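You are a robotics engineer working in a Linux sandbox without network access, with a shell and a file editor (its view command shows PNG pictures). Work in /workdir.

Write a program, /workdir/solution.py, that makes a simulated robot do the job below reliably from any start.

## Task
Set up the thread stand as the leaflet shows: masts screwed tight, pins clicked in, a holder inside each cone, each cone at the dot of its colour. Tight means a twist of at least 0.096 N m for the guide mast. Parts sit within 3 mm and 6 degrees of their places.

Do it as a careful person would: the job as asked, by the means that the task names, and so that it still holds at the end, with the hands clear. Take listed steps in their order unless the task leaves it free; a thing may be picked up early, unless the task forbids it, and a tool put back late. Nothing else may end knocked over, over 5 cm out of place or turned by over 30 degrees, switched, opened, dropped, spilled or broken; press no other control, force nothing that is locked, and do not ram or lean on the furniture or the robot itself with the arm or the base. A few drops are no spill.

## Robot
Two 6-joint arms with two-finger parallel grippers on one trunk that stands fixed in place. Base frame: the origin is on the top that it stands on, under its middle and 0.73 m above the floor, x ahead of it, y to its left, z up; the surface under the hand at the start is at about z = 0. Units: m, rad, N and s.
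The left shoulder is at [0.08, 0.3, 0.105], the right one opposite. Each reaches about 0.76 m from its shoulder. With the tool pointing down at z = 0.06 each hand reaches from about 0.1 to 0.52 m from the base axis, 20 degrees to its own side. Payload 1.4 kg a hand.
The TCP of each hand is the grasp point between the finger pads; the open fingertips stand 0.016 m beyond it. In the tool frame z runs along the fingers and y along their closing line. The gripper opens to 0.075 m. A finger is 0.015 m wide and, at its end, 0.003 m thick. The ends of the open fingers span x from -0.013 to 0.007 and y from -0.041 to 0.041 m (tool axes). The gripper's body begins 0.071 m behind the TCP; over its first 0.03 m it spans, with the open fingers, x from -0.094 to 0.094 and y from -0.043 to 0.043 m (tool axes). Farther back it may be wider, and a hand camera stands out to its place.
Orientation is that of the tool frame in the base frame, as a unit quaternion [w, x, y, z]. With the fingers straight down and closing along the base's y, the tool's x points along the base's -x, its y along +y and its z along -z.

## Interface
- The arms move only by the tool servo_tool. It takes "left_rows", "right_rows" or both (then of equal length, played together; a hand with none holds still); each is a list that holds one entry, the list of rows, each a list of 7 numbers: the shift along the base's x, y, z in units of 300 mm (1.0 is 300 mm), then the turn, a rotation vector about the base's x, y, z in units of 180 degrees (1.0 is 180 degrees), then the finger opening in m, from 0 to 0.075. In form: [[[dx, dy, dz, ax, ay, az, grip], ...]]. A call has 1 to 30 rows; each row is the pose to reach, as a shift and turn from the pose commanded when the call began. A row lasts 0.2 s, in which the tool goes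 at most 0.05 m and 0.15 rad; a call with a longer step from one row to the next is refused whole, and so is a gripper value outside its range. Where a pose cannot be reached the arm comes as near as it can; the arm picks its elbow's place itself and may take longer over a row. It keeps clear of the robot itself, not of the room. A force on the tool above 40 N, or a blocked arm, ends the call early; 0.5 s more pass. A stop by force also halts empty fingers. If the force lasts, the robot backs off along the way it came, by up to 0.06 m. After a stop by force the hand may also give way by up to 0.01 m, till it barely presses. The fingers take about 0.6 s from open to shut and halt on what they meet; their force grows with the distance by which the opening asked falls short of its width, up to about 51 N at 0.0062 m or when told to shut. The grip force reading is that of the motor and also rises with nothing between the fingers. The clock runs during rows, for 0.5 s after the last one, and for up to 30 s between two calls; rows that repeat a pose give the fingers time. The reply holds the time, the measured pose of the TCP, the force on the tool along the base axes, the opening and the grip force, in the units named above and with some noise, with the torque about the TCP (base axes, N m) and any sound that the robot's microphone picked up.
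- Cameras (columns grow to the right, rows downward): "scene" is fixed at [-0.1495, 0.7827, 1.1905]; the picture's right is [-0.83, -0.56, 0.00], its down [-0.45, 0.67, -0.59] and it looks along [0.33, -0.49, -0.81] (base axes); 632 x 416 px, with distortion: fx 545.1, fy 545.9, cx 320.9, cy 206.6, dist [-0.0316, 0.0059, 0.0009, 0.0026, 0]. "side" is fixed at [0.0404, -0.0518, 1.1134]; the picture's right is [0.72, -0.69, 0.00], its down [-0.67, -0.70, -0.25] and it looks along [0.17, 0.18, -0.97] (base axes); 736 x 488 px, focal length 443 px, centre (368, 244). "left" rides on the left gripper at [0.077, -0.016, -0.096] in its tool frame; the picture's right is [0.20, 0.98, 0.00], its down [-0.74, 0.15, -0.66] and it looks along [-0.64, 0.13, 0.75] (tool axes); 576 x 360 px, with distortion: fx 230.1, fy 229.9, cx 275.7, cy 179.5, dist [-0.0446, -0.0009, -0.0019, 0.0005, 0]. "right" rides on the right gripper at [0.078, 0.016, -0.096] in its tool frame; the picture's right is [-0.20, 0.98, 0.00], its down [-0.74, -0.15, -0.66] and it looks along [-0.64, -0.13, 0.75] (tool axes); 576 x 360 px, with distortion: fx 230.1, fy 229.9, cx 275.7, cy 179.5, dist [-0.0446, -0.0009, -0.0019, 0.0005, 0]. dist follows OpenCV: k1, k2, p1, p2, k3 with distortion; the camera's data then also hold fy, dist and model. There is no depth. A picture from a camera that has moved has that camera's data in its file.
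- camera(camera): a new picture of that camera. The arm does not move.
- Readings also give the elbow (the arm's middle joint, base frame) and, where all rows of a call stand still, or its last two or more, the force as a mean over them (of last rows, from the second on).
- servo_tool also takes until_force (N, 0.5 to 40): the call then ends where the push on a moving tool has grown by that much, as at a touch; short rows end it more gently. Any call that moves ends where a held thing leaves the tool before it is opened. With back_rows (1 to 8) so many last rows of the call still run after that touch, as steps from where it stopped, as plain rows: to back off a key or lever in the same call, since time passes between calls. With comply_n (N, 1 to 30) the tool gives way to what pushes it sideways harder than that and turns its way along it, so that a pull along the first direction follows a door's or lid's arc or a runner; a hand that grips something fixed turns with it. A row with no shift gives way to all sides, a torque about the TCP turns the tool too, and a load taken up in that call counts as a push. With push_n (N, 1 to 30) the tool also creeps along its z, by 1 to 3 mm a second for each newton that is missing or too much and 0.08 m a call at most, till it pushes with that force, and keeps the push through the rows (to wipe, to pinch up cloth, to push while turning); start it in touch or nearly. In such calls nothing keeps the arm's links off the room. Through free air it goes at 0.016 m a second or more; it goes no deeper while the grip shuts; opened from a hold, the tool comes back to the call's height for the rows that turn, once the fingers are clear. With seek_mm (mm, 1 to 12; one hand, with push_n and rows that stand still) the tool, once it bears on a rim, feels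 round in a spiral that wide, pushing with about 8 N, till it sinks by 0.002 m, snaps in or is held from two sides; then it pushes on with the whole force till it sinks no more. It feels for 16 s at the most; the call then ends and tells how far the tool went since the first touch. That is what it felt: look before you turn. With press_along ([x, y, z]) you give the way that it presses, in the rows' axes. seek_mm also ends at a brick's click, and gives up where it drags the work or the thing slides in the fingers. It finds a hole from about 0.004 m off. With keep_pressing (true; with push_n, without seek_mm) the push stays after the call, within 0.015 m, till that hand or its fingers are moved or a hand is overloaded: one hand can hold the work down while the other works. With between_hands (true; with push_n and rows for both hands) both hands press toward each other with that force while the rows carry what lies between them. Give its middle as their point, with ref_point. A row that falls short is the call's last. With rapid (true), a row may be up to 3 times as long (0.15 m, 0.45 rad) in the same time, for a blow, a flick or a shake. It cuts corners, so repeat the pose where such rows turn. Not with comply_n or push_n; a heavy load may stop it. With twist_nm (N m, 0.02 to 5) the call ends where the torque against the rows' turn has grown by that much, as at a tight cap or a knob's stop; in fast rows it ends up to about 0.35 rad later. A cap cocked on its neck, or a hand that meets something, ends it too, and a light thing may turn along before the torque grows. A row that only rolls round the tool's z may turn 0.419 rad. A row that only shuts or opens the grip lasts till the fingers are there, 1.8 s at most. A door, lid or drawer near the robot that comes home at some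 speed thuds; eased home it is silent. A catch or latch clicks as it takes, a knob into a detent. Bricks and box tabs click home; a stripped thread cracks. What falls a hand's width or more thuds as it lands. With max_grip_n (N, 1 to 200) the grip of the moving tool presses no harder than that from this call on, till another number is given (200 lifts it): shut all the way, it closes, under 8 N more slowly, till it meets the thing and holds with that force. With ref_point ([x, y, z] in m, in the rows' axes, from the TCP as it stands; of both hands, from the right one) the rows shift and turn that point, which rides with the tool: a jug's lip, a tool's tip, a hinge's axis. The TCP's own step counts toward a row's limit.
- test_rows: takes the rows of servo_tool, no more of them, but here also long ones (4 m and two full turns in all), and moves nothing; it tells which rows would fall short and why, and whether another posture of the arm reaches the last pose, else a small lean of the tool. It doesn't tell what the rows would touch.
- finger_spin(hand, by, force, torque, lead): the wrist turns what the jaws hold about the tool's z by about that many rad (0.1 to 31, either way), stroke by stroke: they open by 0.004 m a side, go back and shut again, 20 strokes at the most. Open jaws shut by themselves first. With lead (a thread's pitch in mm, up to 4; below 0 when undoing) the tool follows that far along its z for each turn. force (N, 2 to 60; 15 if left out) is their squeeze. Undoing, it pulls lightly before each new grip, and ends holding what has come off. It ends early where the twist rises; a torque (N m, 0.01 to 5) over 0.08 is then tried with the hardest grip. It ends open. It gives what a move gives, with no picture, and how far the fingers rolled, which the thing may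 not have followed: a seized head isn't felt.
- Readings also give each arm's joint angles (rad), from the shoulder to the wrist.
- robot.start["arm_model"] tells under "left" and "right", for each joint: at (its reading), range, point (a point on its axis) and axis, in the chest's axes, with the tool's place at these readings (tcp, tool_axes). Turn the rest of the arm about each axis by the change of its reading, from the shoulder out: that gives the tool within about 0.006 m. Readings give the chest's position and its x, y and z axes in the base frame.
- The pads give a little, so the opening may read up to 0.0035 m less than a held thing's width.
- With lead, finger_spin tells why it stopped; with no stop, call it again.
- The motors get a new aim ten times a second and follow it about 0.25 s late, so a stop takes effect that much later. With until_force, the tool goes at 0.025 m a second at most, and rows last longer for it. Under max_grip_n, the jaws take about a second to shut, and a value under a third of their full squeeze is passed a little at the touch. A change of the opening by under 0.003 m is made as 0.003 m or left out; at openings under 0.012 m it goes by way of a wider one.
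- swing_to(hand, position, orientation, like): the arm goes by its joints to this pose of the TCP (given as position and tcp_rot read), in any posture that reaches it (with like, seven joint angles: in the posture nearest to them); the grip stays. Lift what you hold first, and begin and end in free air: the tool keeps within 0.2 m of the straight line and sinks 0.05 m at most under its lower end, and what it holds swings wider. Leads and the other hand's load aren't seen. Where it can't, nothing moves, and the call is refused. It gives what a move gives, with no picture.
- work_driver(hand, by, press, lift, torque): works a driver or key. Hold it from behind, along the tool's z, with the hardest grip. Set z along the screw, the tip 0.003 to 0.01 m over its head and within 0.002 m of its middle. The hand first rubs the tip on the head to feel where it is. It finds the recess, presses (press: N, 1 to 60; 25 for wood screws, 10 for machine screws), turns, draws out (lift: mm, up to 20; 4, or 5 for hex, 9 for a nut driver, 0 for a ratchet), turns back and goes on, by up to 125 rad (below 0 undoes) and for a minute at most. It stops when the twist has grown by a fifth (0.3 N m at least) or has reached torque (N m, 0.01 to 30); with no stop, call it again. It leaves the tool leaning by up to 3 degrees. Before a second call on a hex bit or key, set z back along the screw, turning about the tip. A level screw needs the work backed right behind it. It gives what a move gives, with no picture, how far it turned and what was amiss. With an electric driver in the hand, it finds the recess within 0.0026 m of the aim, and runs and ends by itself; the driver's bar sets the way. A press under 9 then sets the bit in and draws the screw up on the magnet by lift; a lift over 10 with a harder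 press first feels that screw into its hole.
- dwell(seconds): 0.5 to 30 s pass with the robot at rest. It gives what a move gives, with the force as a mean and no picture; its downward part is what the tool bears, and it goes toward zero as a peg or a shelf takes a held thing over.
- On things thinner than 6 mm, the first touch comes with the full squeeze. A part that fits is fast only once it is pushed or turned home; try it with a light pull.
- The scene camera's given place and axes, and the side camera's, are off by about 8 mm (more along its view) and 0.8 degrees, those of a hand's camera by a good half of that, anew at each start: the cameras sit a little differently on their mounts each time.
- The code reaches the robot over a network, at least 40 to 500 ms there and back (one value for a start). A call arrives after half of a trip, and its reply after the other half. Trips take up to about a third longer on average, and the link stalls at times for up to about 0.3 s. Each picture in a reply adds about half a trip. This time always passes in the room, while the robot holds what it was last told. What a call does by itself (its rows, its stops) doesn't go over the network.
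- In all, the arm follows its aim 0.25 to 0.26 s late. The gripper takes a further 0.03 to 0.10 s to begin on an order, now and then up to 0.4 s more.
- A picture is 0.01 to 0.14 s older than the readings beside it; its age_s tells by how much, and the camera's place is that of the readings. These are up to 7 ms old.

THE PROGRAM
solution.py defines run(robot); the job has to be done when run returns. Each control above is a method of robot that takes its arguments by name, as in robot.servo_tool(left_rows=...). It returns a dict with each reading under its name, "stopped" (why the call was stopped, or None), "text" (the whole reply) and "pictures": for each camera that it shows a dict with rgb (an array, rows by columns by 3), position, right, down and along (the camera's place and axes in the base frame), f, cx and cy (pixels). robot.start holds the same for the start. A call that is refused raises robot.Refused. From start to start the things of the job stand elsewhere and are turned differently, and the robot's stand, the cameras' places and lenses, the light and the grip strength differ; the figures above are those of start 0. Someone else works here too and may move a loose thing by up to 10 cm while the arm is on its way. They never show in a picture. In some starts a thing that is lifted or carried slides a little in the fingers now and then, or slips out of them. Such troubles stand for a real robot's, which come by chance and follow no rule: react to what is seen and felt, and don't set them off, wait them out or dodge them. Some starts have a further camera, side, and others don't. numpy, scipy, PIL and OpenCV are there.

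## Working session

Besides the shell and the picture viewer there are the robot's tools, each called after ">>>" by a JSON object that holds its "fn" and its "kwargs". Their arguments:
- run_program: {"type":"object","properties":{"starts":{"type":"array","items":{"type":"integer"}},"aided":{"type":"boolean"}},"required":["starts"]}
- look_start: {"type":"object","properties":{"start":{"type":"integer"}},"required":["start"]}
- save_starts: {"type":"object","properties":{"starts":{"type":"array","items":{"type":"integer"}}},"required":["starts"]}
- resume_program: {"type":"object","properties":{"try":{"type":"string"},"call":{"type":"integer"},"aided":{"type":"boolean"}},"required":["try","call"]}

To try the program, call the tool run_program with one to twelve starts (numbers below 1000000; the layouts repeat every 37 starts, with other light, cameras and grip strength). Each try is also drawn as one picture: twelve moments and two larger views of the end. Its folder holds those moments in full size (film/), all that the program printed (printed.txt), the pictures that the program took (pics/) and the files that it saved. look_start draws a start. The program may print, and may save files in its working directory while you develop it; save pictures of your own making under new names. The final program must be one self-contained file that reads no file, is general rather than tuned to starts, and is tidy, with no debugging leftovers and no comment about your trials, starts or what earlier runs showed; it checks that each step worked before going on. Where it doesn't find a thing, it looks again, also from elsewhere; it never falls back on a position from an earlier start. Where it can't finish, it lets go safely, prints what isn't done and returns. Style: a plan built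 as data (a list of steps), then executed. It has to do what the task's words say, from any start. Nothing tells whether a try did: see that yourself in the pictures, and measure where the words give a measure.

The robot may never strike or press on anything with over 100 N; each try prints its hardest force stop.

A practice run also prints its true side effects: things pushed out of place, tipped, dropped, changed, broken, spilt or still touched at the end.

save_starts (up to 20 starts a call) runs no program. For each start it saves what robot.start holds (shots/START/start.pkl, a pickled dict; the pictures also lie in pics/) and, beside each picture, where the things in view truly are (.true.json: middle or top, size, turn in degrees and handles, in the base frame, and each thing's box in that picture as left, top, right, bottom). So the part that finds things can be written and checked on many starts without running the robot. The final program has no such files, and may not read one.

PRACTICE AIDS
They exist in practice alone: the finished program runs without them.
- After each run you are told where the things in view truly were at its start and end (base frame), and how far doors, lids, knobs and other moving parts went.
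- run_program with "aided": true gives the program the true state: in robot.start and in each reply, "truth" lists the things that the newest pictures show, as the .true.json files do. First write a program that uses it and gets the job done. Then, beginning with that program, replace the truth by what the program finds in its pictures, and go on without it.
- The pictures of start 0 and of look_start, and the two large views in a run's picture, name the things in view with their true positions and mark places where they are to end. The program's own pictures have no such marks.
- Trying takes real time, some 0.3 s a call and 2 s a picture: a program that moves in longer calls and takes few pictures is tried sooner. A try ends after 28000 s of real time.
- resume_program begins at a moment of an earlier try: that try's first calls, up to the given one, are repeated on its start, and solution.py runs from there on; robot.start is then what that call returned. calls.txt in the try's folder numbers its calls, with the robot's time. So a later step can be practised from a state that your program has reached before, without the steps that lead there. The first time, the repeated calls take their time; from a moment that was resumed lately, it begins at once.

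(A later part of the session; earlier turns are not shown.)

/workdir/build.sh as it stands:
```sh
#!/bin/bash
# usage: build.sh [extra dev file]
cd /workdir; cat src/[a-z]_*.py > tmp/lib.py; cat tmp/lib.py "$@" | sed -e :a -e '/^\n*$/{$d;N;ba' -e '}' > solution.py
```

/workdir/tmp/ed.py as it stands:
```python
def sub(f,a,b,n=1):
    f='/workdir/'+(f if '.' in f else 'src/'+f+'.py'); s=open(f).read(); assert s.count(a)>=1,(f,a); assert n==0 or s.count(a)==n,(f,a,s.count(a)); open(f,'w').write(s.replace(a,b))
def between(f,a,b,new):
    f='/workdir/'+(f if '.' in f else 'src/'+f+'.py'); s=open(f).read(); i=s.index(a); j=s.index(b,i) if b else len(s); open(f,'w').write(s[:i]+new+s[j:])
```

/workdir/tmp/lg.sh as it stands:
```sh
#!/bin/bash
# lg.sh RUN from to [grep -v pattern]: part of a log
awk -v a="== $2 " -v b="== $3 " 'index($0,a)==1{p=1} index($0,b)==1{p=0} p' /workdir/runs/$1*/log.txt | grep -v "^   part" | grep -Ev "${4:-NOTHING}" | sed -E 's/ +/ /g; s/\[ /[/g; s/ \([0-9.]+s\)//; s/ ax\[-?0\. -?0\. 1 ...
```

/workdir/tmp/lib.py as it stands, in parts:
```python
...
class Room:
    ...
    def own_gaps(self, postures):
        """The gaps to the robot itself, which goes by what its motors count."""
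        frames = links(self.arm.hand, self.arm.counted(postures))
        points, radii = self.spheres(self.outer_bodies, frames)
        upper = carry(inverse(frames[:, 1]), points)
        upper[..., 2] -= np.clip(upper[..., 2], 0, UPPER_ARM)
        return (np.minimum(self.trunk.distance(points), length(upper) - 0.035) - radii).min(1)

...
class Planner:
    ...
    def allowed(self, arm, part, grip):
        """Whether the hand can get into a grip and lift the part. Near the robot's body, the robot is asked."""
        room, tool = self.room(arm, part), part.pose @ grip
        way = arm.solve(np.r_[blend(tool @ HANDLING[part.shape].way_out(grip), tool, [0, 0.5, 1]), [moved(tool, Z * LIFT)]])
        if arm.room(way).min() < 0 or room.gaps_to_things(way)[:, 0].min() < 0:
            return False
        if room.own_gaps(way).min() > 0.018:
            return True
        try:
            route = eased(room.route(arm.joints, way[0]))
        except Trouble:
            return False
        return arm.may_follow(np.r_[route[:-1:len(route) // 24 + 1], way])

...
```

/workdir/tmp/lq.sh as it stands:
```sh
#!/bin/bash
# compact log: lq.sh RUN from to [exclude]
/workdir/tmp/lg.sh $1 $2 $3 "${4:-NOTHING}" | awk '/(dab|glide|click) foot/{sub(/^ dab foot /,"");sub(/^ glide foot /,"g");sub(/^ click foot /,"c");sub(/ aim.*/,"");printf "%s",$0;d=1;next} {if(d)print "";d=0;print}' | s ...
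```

```bash
cd /workdir/tmp; sed -n '/^== 7 /,/^== 8 /p' ../runs/038_start151/log.txt | cut -c1-190 | head -90
```

```text
== 7 click a pin in (5 of 5) call 377 t863 real 1120 cpu 43 mem 269
    first_leg -> right lean 32 at [ 0.  0. 50.] skew 0.00 to [ 273.  -349.3   19. ] goal (0.1s)
  v62 r t869 eye [ 412 -477  141] doubt 2>2.0 plate 0/0 mat 70/71 
    watch -> pin[ 432.  -625.2    9. ] ax[  0.   0. 100.] s0.55 (0.1s)
  [379 t869] pick right pin[ 432.  -625.2    9. ] ax[  0.   0. 100.] s0.55
  v63 r t871 eye [ 418 -497  109] doubt 2>2.0 plate 0/0 mat 64/64 
    watch -> pin[ 431.9 -625.8    9. ] ax[  0.   0. 100.] s0.55 (0.1s)
    settle -> 1.4 (0.0s)
    close -> w 6.8 of 8.0 (0.0s)
    pick -> foot[26.  0. 46.] ax[-54.2  -0.  -84.1] w6.8 (0.1s)
  [384 t875] put right
    place_for -> wanted (0.0s)
    touch_off -> foot[25.9 -0.  45.9] ax[-54.2  -0.  -84.1] w6.8 (0.0s)
  [389 t886] regard foot[25.9 -0.  45.9] ax[-54.2  -0.  -84.1] w6.8
  v64 r t886 eye [ 151 -275  137] doubt 1>1.3 plate 109/124 mat 187/239 
      truth: held believed [ -18.8 -114.2   48. ]
    regard -> foot[29.5 -0.4 43.4] ax[-55.7   0.5 -83. ] w6.8 (0.2s)
      dab foot [ -12.4 -134.7    3.9] aim [ -11.9 -136.     5. ] F [-0.9, -0.3, 3.3] rot [-3.  7.  7.]
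      dab foot [ -11.4 -136.4    5.4] aim [ -11.4 -137.3    6.1] F [0.5, -0.3, 2.7] rot [-3.  9.  2.]
      dab foot [ -11.5 -135.7   -3.3] aim [ -11.7 -137.1   -4.6] F [-1.2, -1.5, 5.5] rot [-4.  4.  3.]
      glide foot [ -11.5 -136.4   -4.2] aim [ -11.6 -136.5   -7.3] F [-2.0, 0.5, 5.6] rot [-1.  1. -1.]
      glide foot [ -11.7 -136.6   -7. ] aim [ -11.7 -136.4  -11.3] F [-1.0, 0.8, 9.0] rot [-1.  0. -1.]
      glide foot [ -11.7 -136.8   -7. ] aim [ -11.7 -136.4  -12. ] F [-1.3, 1.6, 9.6] rot [-1. -2. -1.]
    put -> off [ 0.2 -0.8  1. ]  1. ] [ 0.  -0.3 -0.2] (0.9s)
      click foot [ -13.  -136.7  -10.1] aim [ -11.7 -136.8   -9. ] F [-0.4, 1.0, 9.0] rot [-0. 13. -0.]
    ! r 903.8 None ["right hand out of reach, approached as far as the arm can: row 1 (row 1: the arm would meet the robot's body; short by 0.018 m and 0.07 rad)"]
      click foot [ -13.  -136.7  -10.1] aim [ -13.  -136.7  -12.1] F [-1.9, 0.3, 10.3] rot [-0. -0.  0.]
    ! r 904.7 None ["right hand out of reach, approached as far as the arm can: row 1 (row 1: the arm would meet the robot's body; short by 0.018 m and 0.07 rad)"]
      click foot [ -13.  -136.7  -10.2] aim [ -13.  -136.7  -12.1] F [-0.1, 0.7, 8.8] rot [ 0. -0.  0.]
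    ! r 905.5 None ["right hand out of reach, approached as far as the arm can: row 1 (row 1: the arm would meet the robot's body; short by 0.018 m and 0.07 rad)"]
      click foot [ -13.  -136.7  -10.2] aim [ -13.  -136.7  -12.2] F [-0.9, 1.2, 9.8] rot [-0.  0.  0.]
    ! r 906.3 None ["right hand out of reach, approached as far as the arm can: row 1 (row 1: the arm would meet the robot's body; short by 0.022 m and 0.087 rad)"]
      click foot [ -13.  -136.8  -10.2] aim [ -13.  -136.7  -12.2] F [-1.2, 0.4, 9.3] rot [ 0. -0.  0.]
    ! r 907.1 None ["right hand out of reach, approached as far as the arm can: row 1 (row 1: the arm would meet the robot's body; short by 0.022 m and 0.087 rad)"]
      click foot [ -12.9 -136.8  -10.3] aim [ -13.  -136.8  -12.2] F [-0.3, 1.2, 9.9] rot [-0.  0.  0.]
    click -> foot [ 272.1 -350.    16.7] (0.1s)
  [403 t907] release off [-1.  -0.8 -2.3]
  v65 r t912 eye [ 197 -307  129] doubt 1>1.5 plate 14/15 mat 153/173 
!!! click a pin in (5 of 5): the pin does not click
    first_leg -> right lean 0 at [ 0.  0. 50.] skew 0.00 to [ 273.1 -349.2   19. ] goal (0.1s)
  v66 r t924 eye [ 276 -433  215] doubt 1>1.5 plate 74/95 mat 128/134 
    watch -> pin[ 273.1 -349.3   19. ] ax[  0.   0. 100.] s0.55 (0.1s)
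  [411 t924] pick right pin[ 273.1 -349.3   19. ] ax[  0.   0. 100.] s0.55
  v67 r t926 eye [ 277 -433  175] doubt 1>1.5 plate 59/75 mat 113/118 
    watch -> pin[ 273.  -349.3   19. ] ax[  0.   0. 100.] s0.55 (0.1s)
    settle -> 1.2 (0.0s)
    close -> w 6.6 of 8.0 (0.0s)
    pick -> foot[-2.8  0.  55.4] ax[   1.3   -0.  -100. ] w6.6 (0.1s)
  [418 t932] put right
    place_for -> wanted (0.0s)
    touch_off -> foot[-2.9  0.  57.1] ax[   1.3   -0.  -100. ] w6.6 (0.0s)
  [423 t937] regard foot[-2.9  0.  57.1] ax[   1.3   -0.  -100. ] w6.6
  v68 r t937 eye [ 262 -432  202] doubt 1>1.4 plate 83/84 mat 127/142 
      truth: held believed [ -24.4 -137.1   48.5]
    regard -> foot[-3.6 -0.2 57.1] ax[   1.9    0.2 -100. ] w6.6 (0.2s)
      dab foot [ -10.7 -136.5    5.1] aim [ -11.9 -136.     5. ] F [0.9, -0.6, 1.3] rot [1. 1. 6.]
      dab foot [ -11.9 -136.3    5.3] aim [ -13.1 -135.5    4.9] F [0.7, -0.4, 2.4] rot [-5.  1.  4.]
      dab foot [ -13.1 -135.9   -3.8] aim [ -13.1 -135.3   -5.2] F [0.0, -1.6, 4.9] rot [-2.  7.  6.]
      glide foot [ -12.9 -136.    -3.9] aim [ -13.  -135.6   -7.8] F [2.9, -0.4, 4.1] rot [  0. -10.  -2.]
      glide foot [ -13.1 -136.5   -6.6] aim [ -12.9 -135.6  -11.8] F [-0.3, 0.7, 6.7] rot [-2. -6. -8.]
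    put -> off [-1.2 -0.5  1.4]  1.4] [-0.  -0.4 -0.6] (0.4s)
      click foot [ -13.5 -135.3   -8.3] aim [ -13.1 -136.5   -8.6] F [0.2, -0.4, 10.7] rot [2. 6. 4.]
    ! r 953.8 None ['heard: snap']
      click foot [ -14.2 -135.2  -12.7] aim [ -13.5 -135.3  -10.3] F [-0.7, 0.3, 13.2] rot [ 2.  9. -2.]
    click -> foot [ 270.8 -348.6   14.3] (0.0s)
  [432 t954] release off [-2.3  0.8 -4.7]
  v69 r t957 eye [ 274 -430  215] doubt 1>1.4 plate 74/95 mat 128/134 
== 8 put a holder on its pin (1 of 5) call 436 t957 real 1280 cpu 47 mem 269
```

```bash
cd /workdir/tmp; python - <<'E'
from ed import *
sub('h_grasp',"room.own_gaps(way).min() > 0.018","room.own_gaps(way).min() > 0.022")
E
cd ..; ./build.sh tmp/dev.py; cat tmp/sum.py; du -sh runs; df -h /workdir | tail -1
```

```text
# per step: time, calls, pecks
import sys,re,glob
for d in sorted(glob.glob(f'/workdir/runs/{sys.argv[1]}*/log.txt')):
    out=[]; n=0; cur=None
    for l in open(d):
        if l.startswith('== '):
            if cur is not None: out.append(f'{cur}:{n}'+'!'*min(tr,9))
            cur=l.split()[1]; n=0; tr=0
        n+=' peck foot' in l or ' dab foot' in l
        if l.startswith('!!!') and 'goes on' not in l: tr+=1
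    print(d.split('/')[-2],*out)
25G	runs
/dev/vda        252G   27G   55G  33% /
```

>>> {"fn": "run_program", "kwargs": {"starts": [190,211,215,200,185,193,204,194], "aided": true}}

```text
start 190: the program ran to its end; ended at 1744 s after 813 calls; force stops 0; side effects: none; picture: runs/039_start190/film.png
truly, at the start (base frame, m): thread stand base middle [0.29, 0.09, 0.025], turned -90.0 degrees; cone holder middle [0.138, -0.167, 0.014], turned 117.0 degrees; thread cone middle [0.469, 0.322, 0.052], turned 37.0 degrees; cone holder middle [0.005, -0.19, 0.014], turned -131.0 degrees; thread cone middle [0.233, 0.46, 0.052], turned 45.0 degrees; cone holder middle [0.201, -0.284, 0.023], turned 33.0 degrees; thread cone middle [0.253, 0.318, 0.052], turned 87.0 degrees; cone holder middle [0.303, -0.155, 0.023], turned -93.0 degrees; thread cone middle [0.568, 0.486, 0.02], turned -57.0 degrees; cone holder middle [0.33, -0.26, 0.023], turned -90.0 degrees; thread cone middle [0.337, 0.432, 0.052], turned 14.0 degrees; thread guide bar middle [0.41, 0.09, 0.021], turned -90.0 degrees; spool pin middle [0.44, -0.135, 0.043], turned -90.0 degrees; spool pin middle [0.44, -0.18, 0.043], turned -90.0 degrees; spool pin middle [0.44, -0.225, 0.043], turned -90.0 degrees; spool pin middle [0.44, -0.27, 0.043], turned -90.0 degrees
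truly, at the end (base frame, m): thread stand base middle [0.29, 0.09, 0.025], turned -90.0 degrees; cone holder middle [0.278, 0.159, 0.041], turned -155.0 degrees; thread cone middle [0.278, 0.225, 0.07], turned 51.0 degrees; cone holder middle [0.278, -0.046, 0.041], turned -164.0 degrees; thread cone middle [0.278, 0.158, 0.07], turned -92.0 degrees; cone holder middle [0.279, 0.022, 0.041], turned -134.0 degrees; thread cone middle [0.278, 0.092, 0.07], turned -49.0 degrees; cone holder middle [0.278, 0.226, 0.041], turned -6.0 degrees; thread cone middle [0.278, 0.023, 0.07], turned 131.0 degrees; cone holder middle [0.278, 0.091, 0.041], turned -61.0 degrees; thread cone middle [0.277, -0.045, 0.07], turned -17.0 degrees; thread guide bar middle [0.333, 0.091, 0.166], turned -90.0 degrees; spool pin middle [0.278, 0.226, 0.049], turned -1.0 degrees; spool pin middle [0.278, 0.158, 0.05], turned -100.0 degrees; spool pin middle [0.278, 0.09, 0.049], turned -77.0 degrees; spool pin middle [0.279, 0.022, 0.049], turned -136.0 degrees
t1744 undone [] calls 813 real 3038

start 211: the program ran to its end; ended at 1714 s after 832 calls; force stops 0; side effects: none; picture: runs/039_start211/film.png
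truly, at the start (base frame, m): thread stand base middle [0.244, 0.13, 0.025], turned 90.0 degrees; cone holder middle [0.197, -0.131, 0.023], turned 102.0 degrees; thread cone middle [0.577, 0.406, 0.02], turned 88.0 degrees; cone holder middle [0.24, -0.175, 0.023], turned -90.0 degrees; thread cone middle [0.273, 0.509, 0.052], turned -5.0 degrees; cone holder middle [0.198, -0.287, 0.023], turned 80.0 degrees; thread cone middle [0.237, 0.416, 0.052], turned -106.0 degrees; cone holder middle [0.352, -0.138, 0.023], turned -22.0 degrees; thread cone middle [0.425, 0.503, 0.052], turned 144.0 degrees; cone holder middle [0.348, -0.219, 0.023], turned 139.0 degrees; thread cone middle [0.35, 0.455, 0.052], turned -90.0 degrees; thread guide bar middle [0.41, 0.14, 0.021], turned -90.0 degrees; spool pin middle [0.44, -0.085, 0.043], turned -90.0 degrees; spool pin middle [0.44, -0.13, 0.043], turned -90.0 degrees; spool pin middle [0.44, -0.175, 0.043], turned -90.0 degrees; spool pin middle [0.44, -0.22, 0.043], turned -90.0 degrees
truly, at the end (base frame, m): thread stand base middle [0.244, 0.13, 0.025], turned 90.0 degrees; cone holder middle [0.255, 0.266, 0.041], turned 87.0 degrees; thread cone middle [0.256, -0.007, 0.07], turned 175.0 degrees; cone holder middle [0.255, 0.13, 0.041], turned -74.0 degrees; thread cone middle [0.256, 0.062, 0.07], turned -170.0 degrees; cone holder middle [0.257, -0.006, 0.041], turned -16.0 degrees; thread cone middle [0.254, 0.13, 0.07], turned 148.0 degrees; cone holder middle [0.255, 0.198, 0.041], turned 9.0 degrees; thread cone middle [0.254, 0.198, 0.07], turned 8.0 degrees; cone holder middle [0.256, 0.062, 0.041], turned -146.0 degrees; thread cone middle [0.255, 0.265, 0.07], turned -121.0 degrees; thread guide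 bar middle [0.203, 0.13, 0.166], turned -90.0 degrees; spool pin middle [0.256, 0.266, 0.049], turned 59.0 degrees; spool pin middle [0.256, 0.198, 0.049], turned -106.0 degrees; spool pin middle [0.256, 0.13, 0.049], turned -91.0 degrees; spool pin middle [0.256, 0.062, 0.049], turned -121.0 degrees
t1095 put a cone at its dot (1 of 5): something is no longer where it was
t1714 undone [] calls 832 real 2925

start 215: the program ran to its end; ended at 2307 s after 928 calls; force stops 0; side effects: none; picture: runs/039_start215/film.png
truly, at the start (base frame, m): thread stand base middle [0.29, -0.11, 0.025], turned -90.0 degrees; cone holder middle [0.158, -0.351, 0.011], turned -84.0 degrees; thread cone middle [0.452, 0.184, 0.052], turned 8.0 degrees; cone holder middle [0.24, -0.425, 0.023], turned -90.0 degrees; thread cone middle [0.255, 0.401, 0.02], turned 9.0 degrees; cone holder middle [0.05, -0.497, 0.014], turned -119.0 degrees; thread cone middle [0.276, 0.119, 0.052], turned 139.0 degrees; cone holder middle [0.341, -0.36, 0.023], turned 21.0 degrees; thread cone middle [0.395, 0.28, 0.052], turned 4.0 degrees; cone holder middle [0.33, -0.46, 0.023], turned -90.0 degrees; thread cone middle [0.328, 0.204, 0.052], turned 41.0 degrees; thread guide bar middle [0.41, -0.11, 0.021], turned -90.0 degrees; spool pin middle [0.44, -0.335, 0.043], turned -90.0 degrees; spool pin middle [0.44, -0.38, 0.043], turned -90.0 degrees; spool pin middle [0.44, -0.425, 0.043], turned -90.0 degrees; spool pin middle [0.44, -0.47, 0.043], turned -90.0 degrees
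truly, at the end (base frame, m): thread stand base middle [0.291, -0.11, 0.025], turned -90.0 degrees; cone holder middle [0.278, -0.246, 0.041], turned -13.0 degrees; thread cone middle [0.277, 0.026, 0.07], turned 25.0 degrees; thread cone middle [0.279, -0.041, 0.07], turned 168.0 degrees; cone holder middle [0.278, -0.177, 0.041], turned -32.0 degrees; thread cone middle [0.28, -0.111, 0.07], turned 110.0 degrees; cone holder middle [0.278, 0.026, 0.041], turned -70.0 degrees; thread cone middle [0.277, -0.177, 0.07], turned -55.0 degrees; cone holder middle [0.279, -0.11, 0.041], turned -178.0 degrees; thread cone middle [0.278, -0.247, 0.07], turned -2.0 degrees; thread guide bar middle [0.333, -0.109, 0.166], turned -90.0 degrees; spool pin middle [0.278, 0.026, 0.049], turned -29.0 degrees; spool pin middle [0.279, -0.042, 0.049], turned -106.0 degrees; spool pin middle [0.278, -0.11, 0.05], turned -44.0 degrees; spool pin middle [0.279, -0.178, 0.049], turned -43.0 degrees; spool pin middle [0.279, -0.246, 0.049], turned -30.0 degrees
t1225 put a holder on its pin (2 of 5): something is no longer where it was
t1381 put a holder on its pin (2 of 5): the holder does not find its seat
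t2307 undone [] calls 928 real 3891

start 200: the program ran to its end; ended at 1896 s after 813 calls; force stops 0; side effects: none; picture: runs/039_start200/film.png
truly, at the start (base frame, m): thread stand base middle [0.28, 0.019, 0.025], turned -88.0 degrees; cone holder middle [0.156, -0.229, 0.011], turned 101.0 degrees; thread cone middle [0.434, 0.339, 0.052], turned 164.0 degrees; cone holder middle [0.236, -0.284, 0.023], turned 99.0 degrees; thread cone middle [0.19, 0.512, 0.02], turned -174.0 degrees; cone holder middle [0.255, -0.381, 0.023], turned -71.0 degrees; thread cone middle [0.222, 0.268, 0.052], turned 140.0 degrees; cone holder middle [0.339, -0.223, 0.023], turned 24.0 degrees; thread cone middle [0.449, 0.427, 0.052], turned 123.0 degrees; cone holder middle [0.321, -0.276, 0.023], turned 21.0 degrees; thread cone middle [0.317, 0.37, 0.052], turned 18.0 degrees; thread guide bar middle [0.4, 0.023, 0.021], turned -88.0 degrees; spool pin middle [0.436, -0.201, 0.043], turned -88.0 degrees; spool pin middle [0.437, -0.246, 0.043], turned -88.0 degrees; spool pin middle [0.439, -0.291, 0.043], turned -88.0 degrees; spool pin middle [0.44, -0.336, 0.043], turned -88.0 degrees
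truly, at the end (base frame, m): thread stand base middle [0.281, 0.019, 0.025], turned -88.0 degrees; cone holder middle [0.268, 0.087, 0.041], turned -127.0 degrees; thread cone middle [0.264, 0.155, 0.07], turned 167.0 degrees; cone holder middle [0.27, -0.048, 0.041], turned 99.0 degrees; thread cone middle [0.268, 0.088, 0.07], turned 23.0 degrees; cone holder middle [0.272, -0.116, 0.041], turned 84.0 degrees; thread cone middle [0.268, 0.021, 0.07], turned 37.0 degrees; cone holder middle [0.265, 0.155, 0.041], turned -21.0 degrees; thread cone middle [0.27, -0.047, 0.07], turned 19.0 degrees; cone holder middle [0.269, 0.02, 0.041], turned -97.0 degrees; thread cone middle [0.271, -0.115, 0.07], turned 5.0 degrees; thread guide bar middle [0.323, 0.021, 0.166], turned -88.0 degrees; spool pin middle [0.265, 0.155, 0.049], turned -71.0 degrees; spool pin middle [0.267, 0.087, 0.049], turned -27.0 degrees; spool pin middle [0.27, -0.049, 0.049], turned -132.0 degrees; guide mast middle [0.319, 0.17, 0.102], turned -42.0 degrees
t1896 undone [] calls 813 real 3378

start 185: the program ran to its end; ended at 2310 s after 967 calls; force stops 0; side effects: none; picture: runs/039_start185/film.png
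truly, at the start (base frame, m): thread stand base middle [0.24, 0.04, 0.025], turned -90.0 degrees; cone holder middle [0.165, -0.173, 0.023], turned -15.0 degrees; thread cone middle [0.399, 0.301, 0.052], turned 44.0 degrees; cone holder middle [0.183, -0.247, 0.023], turned 14.0 degrees; thread cone middle [0.246, 0.478, 0.052], turned 127.0 degrees; cone holder middle [0.121, -0.381, 0.018], turned 44.0 degrees; thread cone middle [0.2, 0.312, 0.052], turned -166.0 degrees; cone holder middle [0.25, -0.235, 0.023], turned 149.0 degrees; thread cone middle [0.53, 0.403, 0.02], turned -81.0 degrees; cone holder middle [0.277, -0.291, 0.023], turned -81.0 degrees; thread cone middle [0.313, 0.329, 0.052], turned 144.0 degrees; thread guide bar middle [0.36, 0.04, 0.021], turned -90.0 degrees; spool pin middle [0.39, -0.185, 0.043], turned -90.0 degrees; spool pin middle [0.39, -0.23, 0.043], turned -90.0 degrees; spool pin middle [0.39, -0.275, 0.043], turned -90.0 degrees; spool pin middle [0.39, -0.32, 0.043], turned -90.0 degrees
truly, at the end (base frame, m): thread stand base middle [0.24, 0.04, 0.025], turned -90.0 degrees; cone holder middle [0.229, 0.108, 0.041], turned 32.0 degrees; thread cone middle [0.399, 0.301, 0.052], turned 44.0 degrees; cone holder middle [0.229, -0.029, 0.041], turned 107.0 degrees; thread cone middle [0.229, 0.109, 0.07], turned 9.0 degrees; cone holder middle [0.12, -0.381, 0.018], turned 43.0 degrees; thread cone middle [0.229, 0.041, 0.07], turned 75.0 degrees; cone holder middle [0.228, 0.04, 0.041], turned 150.0 degrees; thread cone middle [0.229, -0.028, 0.07], turned -147.0 degrees; cone holder middle [0.228, -0.096, 0.041], turned 42.0 degrees; thread cone middle [0.227, -0.095, 0.07], turned 146.0 degrees; thread guide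 bar middle [0.283, 0.039, 0.166], turned -90.0 degrees; spool pin middle [0.238, 0.166, 0.031], turned -76.0 degrees; spool pin middle [0.229, 0.108, 0.049], turned -18.0 degrees; spool pin middle [0.228, 0.04, 0.049], turned -56.0 degrees; spool pin middle [0.229, -0.029, 0.049], turned -118.0 degrees
t840 click a pin in (1 of 5): the pin does not click
t871 click a pin in (1 of 5): the fingers did not close on the part
t1443 click a pin in (5 of 5): something is no longer where it was
t1521 put a holder on its pin (1 of 5): what the holder goes on is not in its place
t2217 put a cone at its dot (5 of 5): what the cone goes on is not in its place
t2310 undone ['click a pin in (1 of 5)', 'put a holder on its pin (1 of 5)', 'put a cone at its dot (5 of 5)'] calls 967 real 3781

start 193: the program ran to its end; ended at 5954 s after 1912 calls; force stops 0; side effects: none; picture: runs/039_start193/film.png
truly, at the start (base frame, m): thread stand base middle [0.258, 0.257, 0.025], turned 92.0 degrees; cone holder middle [0.091, -0.111, 0.014], turned 73.0 degrees; thread cone middle [0.456, 0.412, 0.052], turned 2.0 degrees; cone holder middle [0.24, -0.125, 0.023], turned -90.0 degrees; thread cone middle [0.235, 0.574, 0.052], turned -18.0 degrees; cone holder middle [0.198, -0.223, 0.023], turned -155.0 degrees; thread cone middle [0.272, 0.494, 0.052], turned 76.0 degrees; cone holder middle [0.313, -0.066, 0.023], turned -58.0 degrees; thread cone middle [0.408, 0.696, 0.02], turned 7.0 degrees; cone holder middle [0.314, -0.195, 0.023], turned 31.0 degrees; thread cone middle [0.354, 0.547, 0.052], turned -50.0 degrees; thread guide bar middle [0.41, 0.19, 0.021], turned -90.0 degrees; spool pin middle [0.44, -0.035, 0.043], turned -90.0 degrees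; spool pin middle [0.44, -0.08, 0.043], turned -90.0 degrees; spool pin middle [0.44, -0.125, 0.043], turned -90.0 degrees; spool pin middle [0.44, -0.17, 0.043], turned -90.0 degrees
truly, at the end (base frame, m): thread stand base middle [0.258, 0.257, 0.025], turned 92.0 degrees; cone holder middle [0.091, -0.111, 0.014], turned 73.0 degrees; thread cone middle [0.456, 0.412, 0.052], turned 2.0 degrees; cone holder middle [0.24, -0.125, 0.023], turned -90.0 degrees; thread cone middle [0.236, 0.574, 0.052], turned -18.0 degrees; cone holder middle [0.198, -0.223, 0.023], turned -155.0 degrees; thread cone middle [0.272, 0.494, 0.052], turned 76.0 degrees; cone holder middle [0.264, 0.393, 0.041], turned 124.0 degrees; thread cone middle [0.408, 0.696, 0.02], turned 7.0 degrees; cone holder middle [0.314, -0.195, 0.023], turned 31.0 degrees; thread cone middle [0.263, 0.394, 0.07], turned -95.0 degrees; thread guide bar middle [0.217, 0.256, 0.166], turned -87.0 degrees; spool pin middle [0.248, -0.05, 0.013], turned -43.0 degrees; spool pin middle [0.265, 0.394, 0.05], turned 77.0 degrees; spool pin middle [0.27, 0.258, 0.05], turned -14.0 degrees; spool pin middle [0.268, 0.326, 0.049], turned 32.0 degrees
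t887 click a pin in (1 of 5): the pin does not find its seat
t1083 click a pin in (1 of 5): the pin is no longer where it was
t2104 click a pin in (5 of 5): no pin for this seat is found
t3307 put a holder on its pin (1 of 5): the holder is no longer where it was
t3532 put a holder on its pin (2 of 5): no camera gets a view of the holder
t5799 put a holder on its pin (5 of 5): what the holder goes on is not in its place
t5799 put a cone at its dot (1 of 5): what the cone goes on is not in its place
t5954 undone ['click a pin in (5 of 5)', 'put a holder on its pin (2 of 5)', 'put a holder on its pin (3 of 5)', 'put a holder on its pin (4 of 5)', 'put a holder on its pin (5 of 5)', 'put a cone at its dot (1 of 5)', 'put a cone at its dot (2 of 5)', 'put a cone at its dot (3 of 5)', 'put a cone at its dot (4 of 5)'] calls 1912 real 8390

start 204: the program ran to its end; ended at 1838 s after 833 calls; force stops 0; side effects: none; picture: runs/039_start204/film.png
truly, at the start (base frame, m): thread stand base middle [0.24, 0.14, 0.025], turned -90.0 degrees; cone holder middle [0.042, -0.102, 0.014], turned 10.0 degrees; thread cone middle [0.357, 0.412, 0.052], turned 145.0 degrees; cone holder middle [0.165, -0.169, 0.023], turned -20.0 degrees; thread cone middle [0.19, 0.642, 0.02], turned -12.0 degrees; cone holder middle [-0.036, -0.134, 0.014], turned 166.0 degrees; thread cone middle [0.213, 0.42, 0.052], turned -148.0 degrees; cone holder middle [0.278, -0.119, 0.023], turned 32.0 degrees; thread cone middle [0.448, 0.529, 0.052], turned 178.0 degrees; cone holder middle [0.268, -0.201, 0.023], turned 54.0 degrees; thread cone middle [0.333, 0.505, 0.052], turned -114.0 degrees; thread guide bar middle [0.36, 0.14, 0.021], turned -90.0 degrees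; spool pin middle [0.39, -0.085, 0.043], turned -90.0 degrees; spool pin middle [0.39, -0.13, 0.043], turned -90.0 degrees; spool pin middle [0.39, -0.175, 0.043], turned -90.0 degrees; spool pin middle [0.39, -0.22, 0.043], turned -90.0 degrees
truly, at the end (base frame, m): thread stand base middle [0.24, 0.14, 0.025], turned -90.0 degrees; cone holder middle [0.229, 0.209, 0.041], turned -11.0 degrees; thread cone middle [0.228, 0.275, 0.07], turned 173.0 degrees; thread cone middle [0.23, 0.21, 0.07], turned 63.0 degrees; thread cone middle [0.228, 0.141, 0.07], turned 58.0 degrees; thread cone middle [0.226, 0.072, 0.07], turned 99.0 degrees; cone holder middle [0.227, 0.072, 0.041], turned -144.0 degrees; thread cone middle [0.226, 0.005, 0.07], turned -86.0 degrees; thread guide bar middle [0.282, 0.139, 0.166], turned -90.0 degrees; spool pin middle [0.228, 0.14, 0.049], turned -92.0 degrees; spool pin middle [0.228, 0.072, 0.049], turned -78.0 degrees; spool pin middle [0.228, 0.004, 0.049], turned 127.0 degrees; guide mast middle [0.282, 0.29, 0.102], turned -18.0 degrees; guide mast middle [0.282, -0.01, 0.102], turned -77.0 degrees; folded toddler sweatshirt middle [0.224, 0.85, 0.038], turned -89.0 degrees; folded toddler sweatshirt middle [0.23, 0.858, 0.013], turned -91.0 degrees
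t1838 undone [] calls 833 real 3241

start 194: the program ran to its end; ended at 1622 s after 809 calls; force stops 0; side effects: none; picture: runs/039_start194/film.png
truly, at the start (base frame, m): thread stand base middle [0.201, 0.067, 0.025], turned -89.0 degrees; cone holder middle [0.104, -0.19, 0.011], turned -62.0 degrees; thread cone middle [0.401, 0.386, 0.052], turned 53.0 degrees; cone holder middle [0.176, -0.257, 0.023], turned 15.0 degrees; thread cone middle [0.112, 0.458, 0.047], turned -8.0 degrees; cone holder middle [0.204, -0.326, 0.023], turned -169.0 degrees; thread cone middle [0.204, 0.38, 0.052], turned -63.0 degrees; cone holder middle [0.301, -0.169, 0.023], turned 91.0 degrees; thread cone middle [0.384, 0.475, 0.052], turned -90.0 degrees; cone holder middle [0.277, -0.251, 0.023], turned -130.0 degrees; thread cone middle [0.303, 0.437, 0.052], turned -150.0 degrees; thread guide bar middle [0.358, 0.085, 0.021], turned -90.0 degrees; spool pin middle [0.387, -0.14, 0.043], turned -90.0 degrees; spool pin middle [0.386, -0.185, 0.043], turned -90.0 degrees; spool pin middle [0.386, -0.23, 0.043], turned -90.0 degrees; spool pin middle [0.386, -0.275, 0.043], turned -90.0 degrees
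truly, at the end (base frame, m): thread stand base middle [0.201, 0.067, 0.025], turned -89.0 degrees; cone holder middle [0.188, 0.136, 0.041], turned -53.0 degrees; thread cone middle [0.185, 0.203, 0.07], turned 36.0 degrees; thread cone middle [0.189, 0.137, 0.07], turned 157.0 degrees; cone holder middle [0.191, -0.069, 0.041], turned -45.0 degrees; thread cone middle [0.19, 0.068, 0.07], turned 147.0 degrees; cone holder middle [0.187, 0.203, 0.041], turned 47.0 degrees; thread cone middle [0.189, 0.0, 0.07], turned 150.0 degrees; thread cone middle [0.191, -0.067, 0.07], turned 133.0 degrees; thread guide bar middle [0.243, 0.068, 0.166], turned -89.0 degrees; spool pin middle [0.187, 0.203, 0.049], turned 0.0 degrees; spool pin middle [0.188, 0.135, 0.049], turned -49.0 degrees; spool pin middle [0.19, -0.069, 0.049], turned -47.0 degrees; guide mast middle [0.241, 0.218, 0.102], turned -31.0 degrees; guide mast middle [0.244, -0.082, 0.102], turned -76.0 degrees; folded toddler sweatshirt middle [0.224, 0.8, 0.038], turned -89.0 degrees
t1154 put a holder on its pin (5 of 5): something is no longer where it was
t1622 undone [] calls 809 real 2762
```

```bash
cd /workdir/tmp; python sum.py 039; ./lq.sh 039_start185 3 4 | head -70
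```

```text
039_start185 0:0 1:3 2:3 3:21!!!!!!!! 4:19!! 5:3!! 6:5!! 7:7!!! 8:0 9:3! 10:4! 11:3 12:4 13:3 14:3 15:3 16:3 17:0 18:3 19:0 20:0
039_start190 0:0 1:4 2:9 3:3 4:3 5:9 6:3 7:4 8:4 9:3 10:4 11:4 12:3 13:4 14:3 15:3 16:3 17:3 18:4 19:0 20:0
039_start193 0:0 1:3 2:5 3:72!!! 4:5!! 5:4 6:3 7:0!!!!!!!! 8:4! 9:0!!!!!!!! 10:0!!!!!!!! 11:0!!!!!!!! 12:0 13:0 14:0 15:0 16:0 17:4 18:4 19:0 20:0
039_start194 0:0 1:3 2:4 3:5 4:3 5:4 6:3 7:3 8:4 9:3 10:3 11:3 12:3! 13:4 14:3 15:3 16:3 17:3 18:3 19:0 20:0
039_start200 0:0 1:4 2:27 3:4 4:6 5:9 6:3 7:4 8:3 9:3 10:4 11:3 12:3 13:3 14:3 15:3 16:3 17:3 18:4 19:0 20:0
039_start204 0:0 1:3 2:19 3:15 4:3 5:3 6:7 7:5 8:3 9:4 10:3 11:4 12:4 13:3 14:4 15:4 16:4 17:3 18:5 19:0 20:0
039_start211 0:0 1:6 2:4 3:6 4:6 5:3 6:3 7:3 8:3 9:3 10:3 11:3 12:3 13:3!!!!!! 14:3 15:3 16:3 17:3 18:4 19:0 20:0
039_start215 0:0 1:3 2:3 3:3 4:4 5:3 6:5 7:7 8:13 9:40!! 10:3 11:4 12:3 13:3 14:3 15:3 16:3 17:3 18:3 19:0 20:0
== 3 click a pin in (1 of 5) call 246 t675 real 1083 cpu 29 mem 333
 [246 t675] inspect guide bar[370.7 53.4 17.5] s0.00
 v45 r t682 [237 -26 208] plate 73/76 mat 219/258 
 v46 l t694 [342 104 295] plate 6/16 mat 165/209 
 refind -> True guide bar[380.2 56.8 16.3] s0.00
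 inspect -> 2 guide bar[380.2 56.8 16.3] s1.00
 first_leg -> right lean 40 at [0. 0. 50.] skew 0.00 to [243.4 188.2 19. ] goal
 v47 r t708 [262 -149 114] plate 0/0 mat 75/149 
 watch -> pin[406.1 -166.3 9. ] s0.55
 [255 t708] pick right pin[406.1 -166.3 9. ] s0.55
 v48 r t711 [283 -149 87] plate 0/0 mat 78/128 
 watch -> pin[406.1 -166.3 9. ] s0.55
 settle -> 0.6
 close -> w 6.6 of 8.0
 pick -> foot[30.1 0. 42.9] ax[-64.5 -0. -76.4] w6.6
 [259 t714] put right
 place_for -> wanted
 touch_off -> foot[29.7 -0. 42.3] ax[-64.5 -0. -76.4] w6.6
 [264 t727] regard foot[29.7 -0. 42.3] ax[-64.5 -0. -76.4] w6.6
 v49 r t727 [123 196 122] plate 100/103 mat 93/169 
 truth: held believed [-7.1 163.6 52.7] pin[4. 167. 53.]t1
 regard -> foot[20.5 -0.2 48.4] ax[-46.3 0.2 -88.6] w6.6
[-15.6 136.4 0.5][-9.4 134.7 1.4][-10.2 135.2 1. ][-11.4 136.5 -2.1]g[-11.4 136.6 -2.3]g[-11.1 136.3 -2.4][-11.1 136.5 -1.9][-10.2 136.7 -2. ][-9.5 137.2 -1.5][-9.8 135.5 -2.1][-13.8 135.1 -2.7][-11.7 135.2 -3.5]
 touch_off -> foot[17.9 -0.2 43.4] ax[-46.3 0.2 -88.6] w6.2
 [283 t776] regard foot[17.9 -0.2 43.4] ax[-46.3 0.2 -88.6] w6.2
 v50 r t776 [99 184 143] plate 161/161 mat 130/191 
 truth: held believed [-40.2 151.4 53.5] pin[-36. 153. 48.]t38
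 regard -> foot[28.7 -0.5 35.6] ax[-70.9 0.7 -70.5] w6.2
[-13.7 136.2 5.1][-13.2 137. 10.8][-12.8 135.4 8.4][-11.5 136.1 -0.4][-11.1 136.3 -1.2][-12.6 135.4 -1.6]g[-11.8 136.9 0.3][-13.6 137.8 -1.4]g[-13.3 138.2 -0.8]g[-12.2 138.9 -2.5][-14.5 137.3 -3.2][-15.3 136.8 -3.3][-13.1 137.2 -3.9][-10.8 132.3 -5.2]g[-9.7 132.4 -5.1]g[-9.7 132.5 -5.3]
 put -> off [2.4 -3.4 2.7] 2.7] [-0.5 -1.3 -0.2]
c[-9.9 131.9 -7. ]c[-12.5 124. -29.5]c[-12.3 123.2 -30.6]c[-12.9 120.4 -33.2]c[-13.4 118.9 -36.2]c[-13.9 117.9 -41.3]
 click -> foot [241.9 170. -14.3]
 [307 t835] release off [-1.3 -18.2 -33.3]
 v51 r t840 [94 153 76] plate 164/165 mat 42/117 
!!! click a pin in (1 of 5): the pin does not click
 first_leg -> left lean 0 at [0. 0. 50.] skew 0.00 to [243.2 188.3 19. ] goal
 v52 l t862 [291 256 205] plate 84/85 mat 171/179 
 watch -> pin[243.3 188.2 19. ] s0.55
 [317 t862] pick left pin[243.3 188.2 19. ] s0.55
 v53 l t865 [291 255 166] plate 65/66 mat 146/147 
 watch -> pin[243.3 188.2 19. ] s0.55
 settle -> 0.7
!!! click a pin in (1 of 5): the fingers did not close on the part
 first_leg -> left lean 40 at [0. -0. 50.] skew 0.00 to [243.3 188.2 19. ] goal
 v54 l t885 [101 133 117] plate 136/139 mat 130/178 
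 watch -> pin[243.4 187.9 19. ] s0.55
 [329 t885] pick left pin[243.4 187.9 19. ] s0.55
 v55 l t887 [127 140 90] plate 113/117 mat 99/144 
 watch -> pin[243.4 187.9 19. ] s0.55
 settle -> 1.4
!!! click a pin in (1 of 5): the fingers did not close on the part
 first_leg -> left lean 0 at [0. 0. 50.] skew 0.00 to [243.4 187.9 19. ] goal
 v56 l t900 [251 269 203] plate 120/121 mat 137/144 
 watch -> pin[243.5 187.9 19. ] s0.55
 [337 t900] pick left pin[243.5 187.9 19. ] s0.55
 v57 l t903 [252 269 165] plate 77/79 mat 122/128 
 watch -> pin[243.6 187.8 19. ] s0.55
 settle -> 1.3
!!! click a pin in (1 of 5): the fingers did not close on the part
 first_leg -> left lean 8 at [0. 0. 50.] skew 0.00 to [243.6 187.8 19. ] goal
 v58 l t913 [305 268 190] plate 161/162 mat 163/172 
 watch -> pin[243.7 187.8 19. ] s0.55
 [345 t913] pick left pin[243.7 187.8 19. ] s0.55
 v59 l t916 [300 264 152] plate 97/118 mat 150/157 
 watch -> pin[243.8 187.8 19. ] s0.55
 settle -> 1.4
!!! click a pin in (1 of 5): the fingers did not close on the part
 first_leg -> right lean 47 at [0. 0. 50.] skew 0.00 to [243.8 187.8 19. ] goal
 v60 r t944 [103 119 107] plate 140/141 mat 90/168 
 watch -> pin[243.7 187.8 19. ] s0.55
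```

```bash
cd /workdir/tmp; ./lg.sh 039_start185 0 3 "stroke|foot|inspect|refind|add|close|settle" | cut -c1-110 | head -80; grep -E "^  v" ../runs/039_start185/log.txt | sed -n '62,200p' | awk '{printf "%s:%s ", $1,$NF}'
```

```text
== 0 find the base plate and the parts call 0 t0 real 0 cpu 0 mem 95
 v0 l t13 eye [70 99 377] doubt 355>355.2 plate 0/0 mat 0/0 UNPOSED
 v1 l t18 eye [13 -61 260] doubt 355>354.8 plate 0/0 mat 0/0 UNPOSED
 v2 l t25 eye [162 427 302] doubt 375>374.7 plate 0/0 mat 0/0 UNPOSED
 v3 l t32 eye [344 159 300] doubt 369>368.9 plate 0/0 mat 0/0 UNPOSED
 v4 l t42 eye [91 -188 318] doubt 360>359.6 plate 0/0 mat 0/0 UNPOSED
 v5 l t48 eye [17 196 289] doubt 358>3.5 plate 263/263 mat 57/58 
 v6 l t53 eye [188 66 320] doubt 26>3.3 plate 261/261 mat 133/148 
 v7 l t56 eye [66 168 281] doubt 8>2.9 plate 246/247 mat 79/100 
 v8 l t62 eye [18 -102 270] doubt 11>3.9 plate 264/264 mat 106/118 
 v9 l t72 eye [393 238 324] doubt 9>6.5 plate 172/172 mat 24/58 
 v10 r t82 eye [159 -138 327] doubt 67>4.9 plate 233/233 mat 63/156 
 v11 r t87 eye [48 47 280] doubt 21>2.8 plate 273/273 mat 43/100 
 v12 r t92 eye [247 -16 344] doubt 6>3.7 plate 271/271 mat 72/155 
 v13 r t96 eye [114 -139 249] doubt 6>3.3 plate 218/218 mat 45/103 
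 v14 r t102 eye [395 -127 320] doubt 6>4.0 plate 198/198 mat 55/134 
 v15 l t114 eye [330 392 337] doubt 9>6.9 plate 0/0 mat 162/195 
 v16 r t126 eye [211 -178 282] doubt 6>5.5 plate 0/0 mat 32/61 
 v17 l t136 eye [243 281 280] doubt 6>4.9 plate 0/0 mat 132/142 
 v18 r t148 eye [-82 107 327] doubt 5>4.4 plate 52/52 mat 4/18 
 v19 r t153 eye [190 -87 288] doubt 4>3.8 plate 0/0 mat 96/206 
 v20 l t166 eye [-15 -79 310] doubt 5>4.9 plate 47/72 mat 5/32 
 v21 l t178 eye [191 505 320] doubt 7>6.5 plate 0/0 mat 68/68 
 v22 l t187 eye [193 304 264] doubt 4>3.8 plate 0/0 mat 195/204 
 v23 r t207 eye [183 -261 239] doubt 4>4.2 plate 0/0 mat 57/106 
 v24 r t213 eye [288 -241 382] doubt 6>5.8 plate 0/0 mat 92/195 
 v25 r t217 eye [275 -390 319] doubt 7>6.5 plate 0/0 mat 30/76 
 [68 t217] lose holder[139.5 -390. 13. ] ax[65. 74. -14.] s0.51
 v26 r t221 eye [288 -200 295] doubt 5>4.6 plate 0/0 mat 72/145 
 v27 r t227 eye [126 -210 275] doubt 4>3.4 plate 40/40 mat 108/205 
 v28 l t235 eye [481 198 321] doubt 5>4.5 plate 21/23 mat 158/170 
 v29 r t245 eye [312 -291 265] doubt 4>4.4 plate 0/0 mat 0/2 
 v30 l t253 eye [273 295 268] doubt 4>3.7 plate 0/0 mat 142/165 
 v31 r t266 eye [192 -352 335] doubt 6>6.5 plate 0/0 mat 37/76 
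 v32 r t270 eye [237 -463 324] doubt 6>6.4 plate 0/0 mat 26/53 
== 1 screw a mast tight (1 of 2) call 86 t270 real 339 cpu 25 mem 333
 first_leg -> left lean 18 at [0. 0. 90.] skew 0.00 to [289.6 203.8 31. ] goal
 v33 l t284 eye [400 205 188] doubt 4>3.9 plate 74/94 mat 36/118 
 watch -> mast[434.2 129.7 9. ] s0.69
 [90 t284] pick left mast[434.2 129.7 9. ] s0.69
 v34 l t286 eye [397 229 158] doubt 4>3.9 plate 77/86 mat 19/112 
 watch -> mast[437.7 132.2 9. ] s0.69
 [95 t292] put left
 place_for -> wanted
 v35 l t302 eye [206 231 215] doubt 3>2.2 plate 138/146 mat 37/197 
 truth: held believed [53.8 138.6 99.4]
 put -> off [0.7 2.1 0.7] 0.7] [0.1 -0.4 0.5]
 [108 t320] release off [0.7 2.1 0.7]
 v36 l t324 eye [211 230 208] doubt 2>2.0 plate 105/109 mat 51/198 
 [112 t324] screw 
 screwing -> left lean 0 n 19 door 0
 v37 l t331 eye [307 150 229] doubt 3>2.8 plate 82/82 mat 67/163 
 v38 l t334 eye [308 122 217] doubt 3>2.6 plate 120/124 mat 50/131 
== 2 screw a mast tight (2 of 2) call 165 t470 real 718 cpu 27 mem 333
 first_leg -> right lean 26 at [0. -0. 90.] skew 0.00 to [304. -95.8 31. ] goal
 v39 r t484 eye [401 -102 181] doubt 6>6.0 plate 85/87 mat 60/98 
 watch -> mast[439.4 -9.5 9. ] s0.73
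 [169 t484] pick right mast[439.4 -9.5 9. ] s0.73
 v40 r t487 eye [396 -115 147] doubt 6>4.3 plate 87/95 mat 46/112 
 watch -> mast[445.8 -8.8 9. ] s0.73
 [176 t495] put right
 place_for -> wanted
 v41 r t505 eye [232 -184 198] doubt 5>2.3 plate 240/242 mat 91/167 
 truth: held believed [60.4 -166.4 100.6]
 put -> off [0.6 0.8 0.1] 0.1] [0.2 -0.2 -0.2]
 [189 t523] release off [0.6 0.8 0.1]
 v42 r t527 eye [227 -154 195] doubt 3>1.9 plate 202/204 mat 108/166 
 [193 t527] screw 
 screwing -> right lean 0 n 19 door 0
 v43 r t535 eye [349 -129 231] doubt 4>2.4 plate 158/158 mat 81/144 
 v44 r t538 eye [376 -137 222] doubt 3>2.2 plate 81/90 mat 161/206 
v61:64/118 v62:69/140 v63:53/96 v64:87/119 v65:64/96 v66:177/222 v67:138/157 v68:134/197 v69:87/158 v70:103/168 v71:81/132 v72:148/166 v73:134/158 v74:141/164 v75:114/178 v76:81/126 v77:101/134 v78:75/111 v79:138/159 v80:115/130 v81:138/153 v82:138/144 v83:103/154 v84:67/110 v85:141/145 v86:116/120 v87:165/169 v88:109/139 v89:159/176 v90:169/186 v91:96/162 v92:50/108 v93:114/163 v94:82/122 v95:174/188 v96:207/211 v97:178/183 v98:115/131 v99:111/115 v100:77/99 v101:120/125 v102:148/174 v103:167/186 v104:121/140 v105:209/223 v106:113/115 v107:150/155 v108:91/91 v109:240/249 v110:230/241 v111:146/155 v112:64/80 v113:209/222 v114:146/163 v115:200/202 v116:200/221 v117:148/173 v118:119/139 v119:214/231 v120:147/148 v121:188/188 v122:187/207 v123:166/171 v124:135/139 v125:156/174 v126:107/118 v127:250/259 v128:234/245 v129:147/148 v130:115/118 v131:133/134 v132:85/87 v133:202/203 v134:219/248 v135:153/168 v136:124/139 v137:124/129 v138:128/132 v139:183/189 v140:163/186 v141:153/182 v142:241/265 v143:207/234 v144:222/241 v145:129/133 v146:37/37 v147:3/6 v148:9/10 v149:106/137 v150:184/212 v151:134/138 v152:101/123 v153:64/77 v154:54/71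 v155:24/43 v156:29/64 v157:147/229 v158:213/222 v159:141/146 v160:176/182 v161:150/156 v162:172/181 v163:25/40 v164:116/120 v165:116/120 v166:145/152 v167:130/139 v168:153/166 v169:248/249 v170:271/278 v171:100/116 v172:88/101 v173:94/95 v174:117/121 v175:126/130 v176:185/194 v177:129/130 v178:92/95 
```

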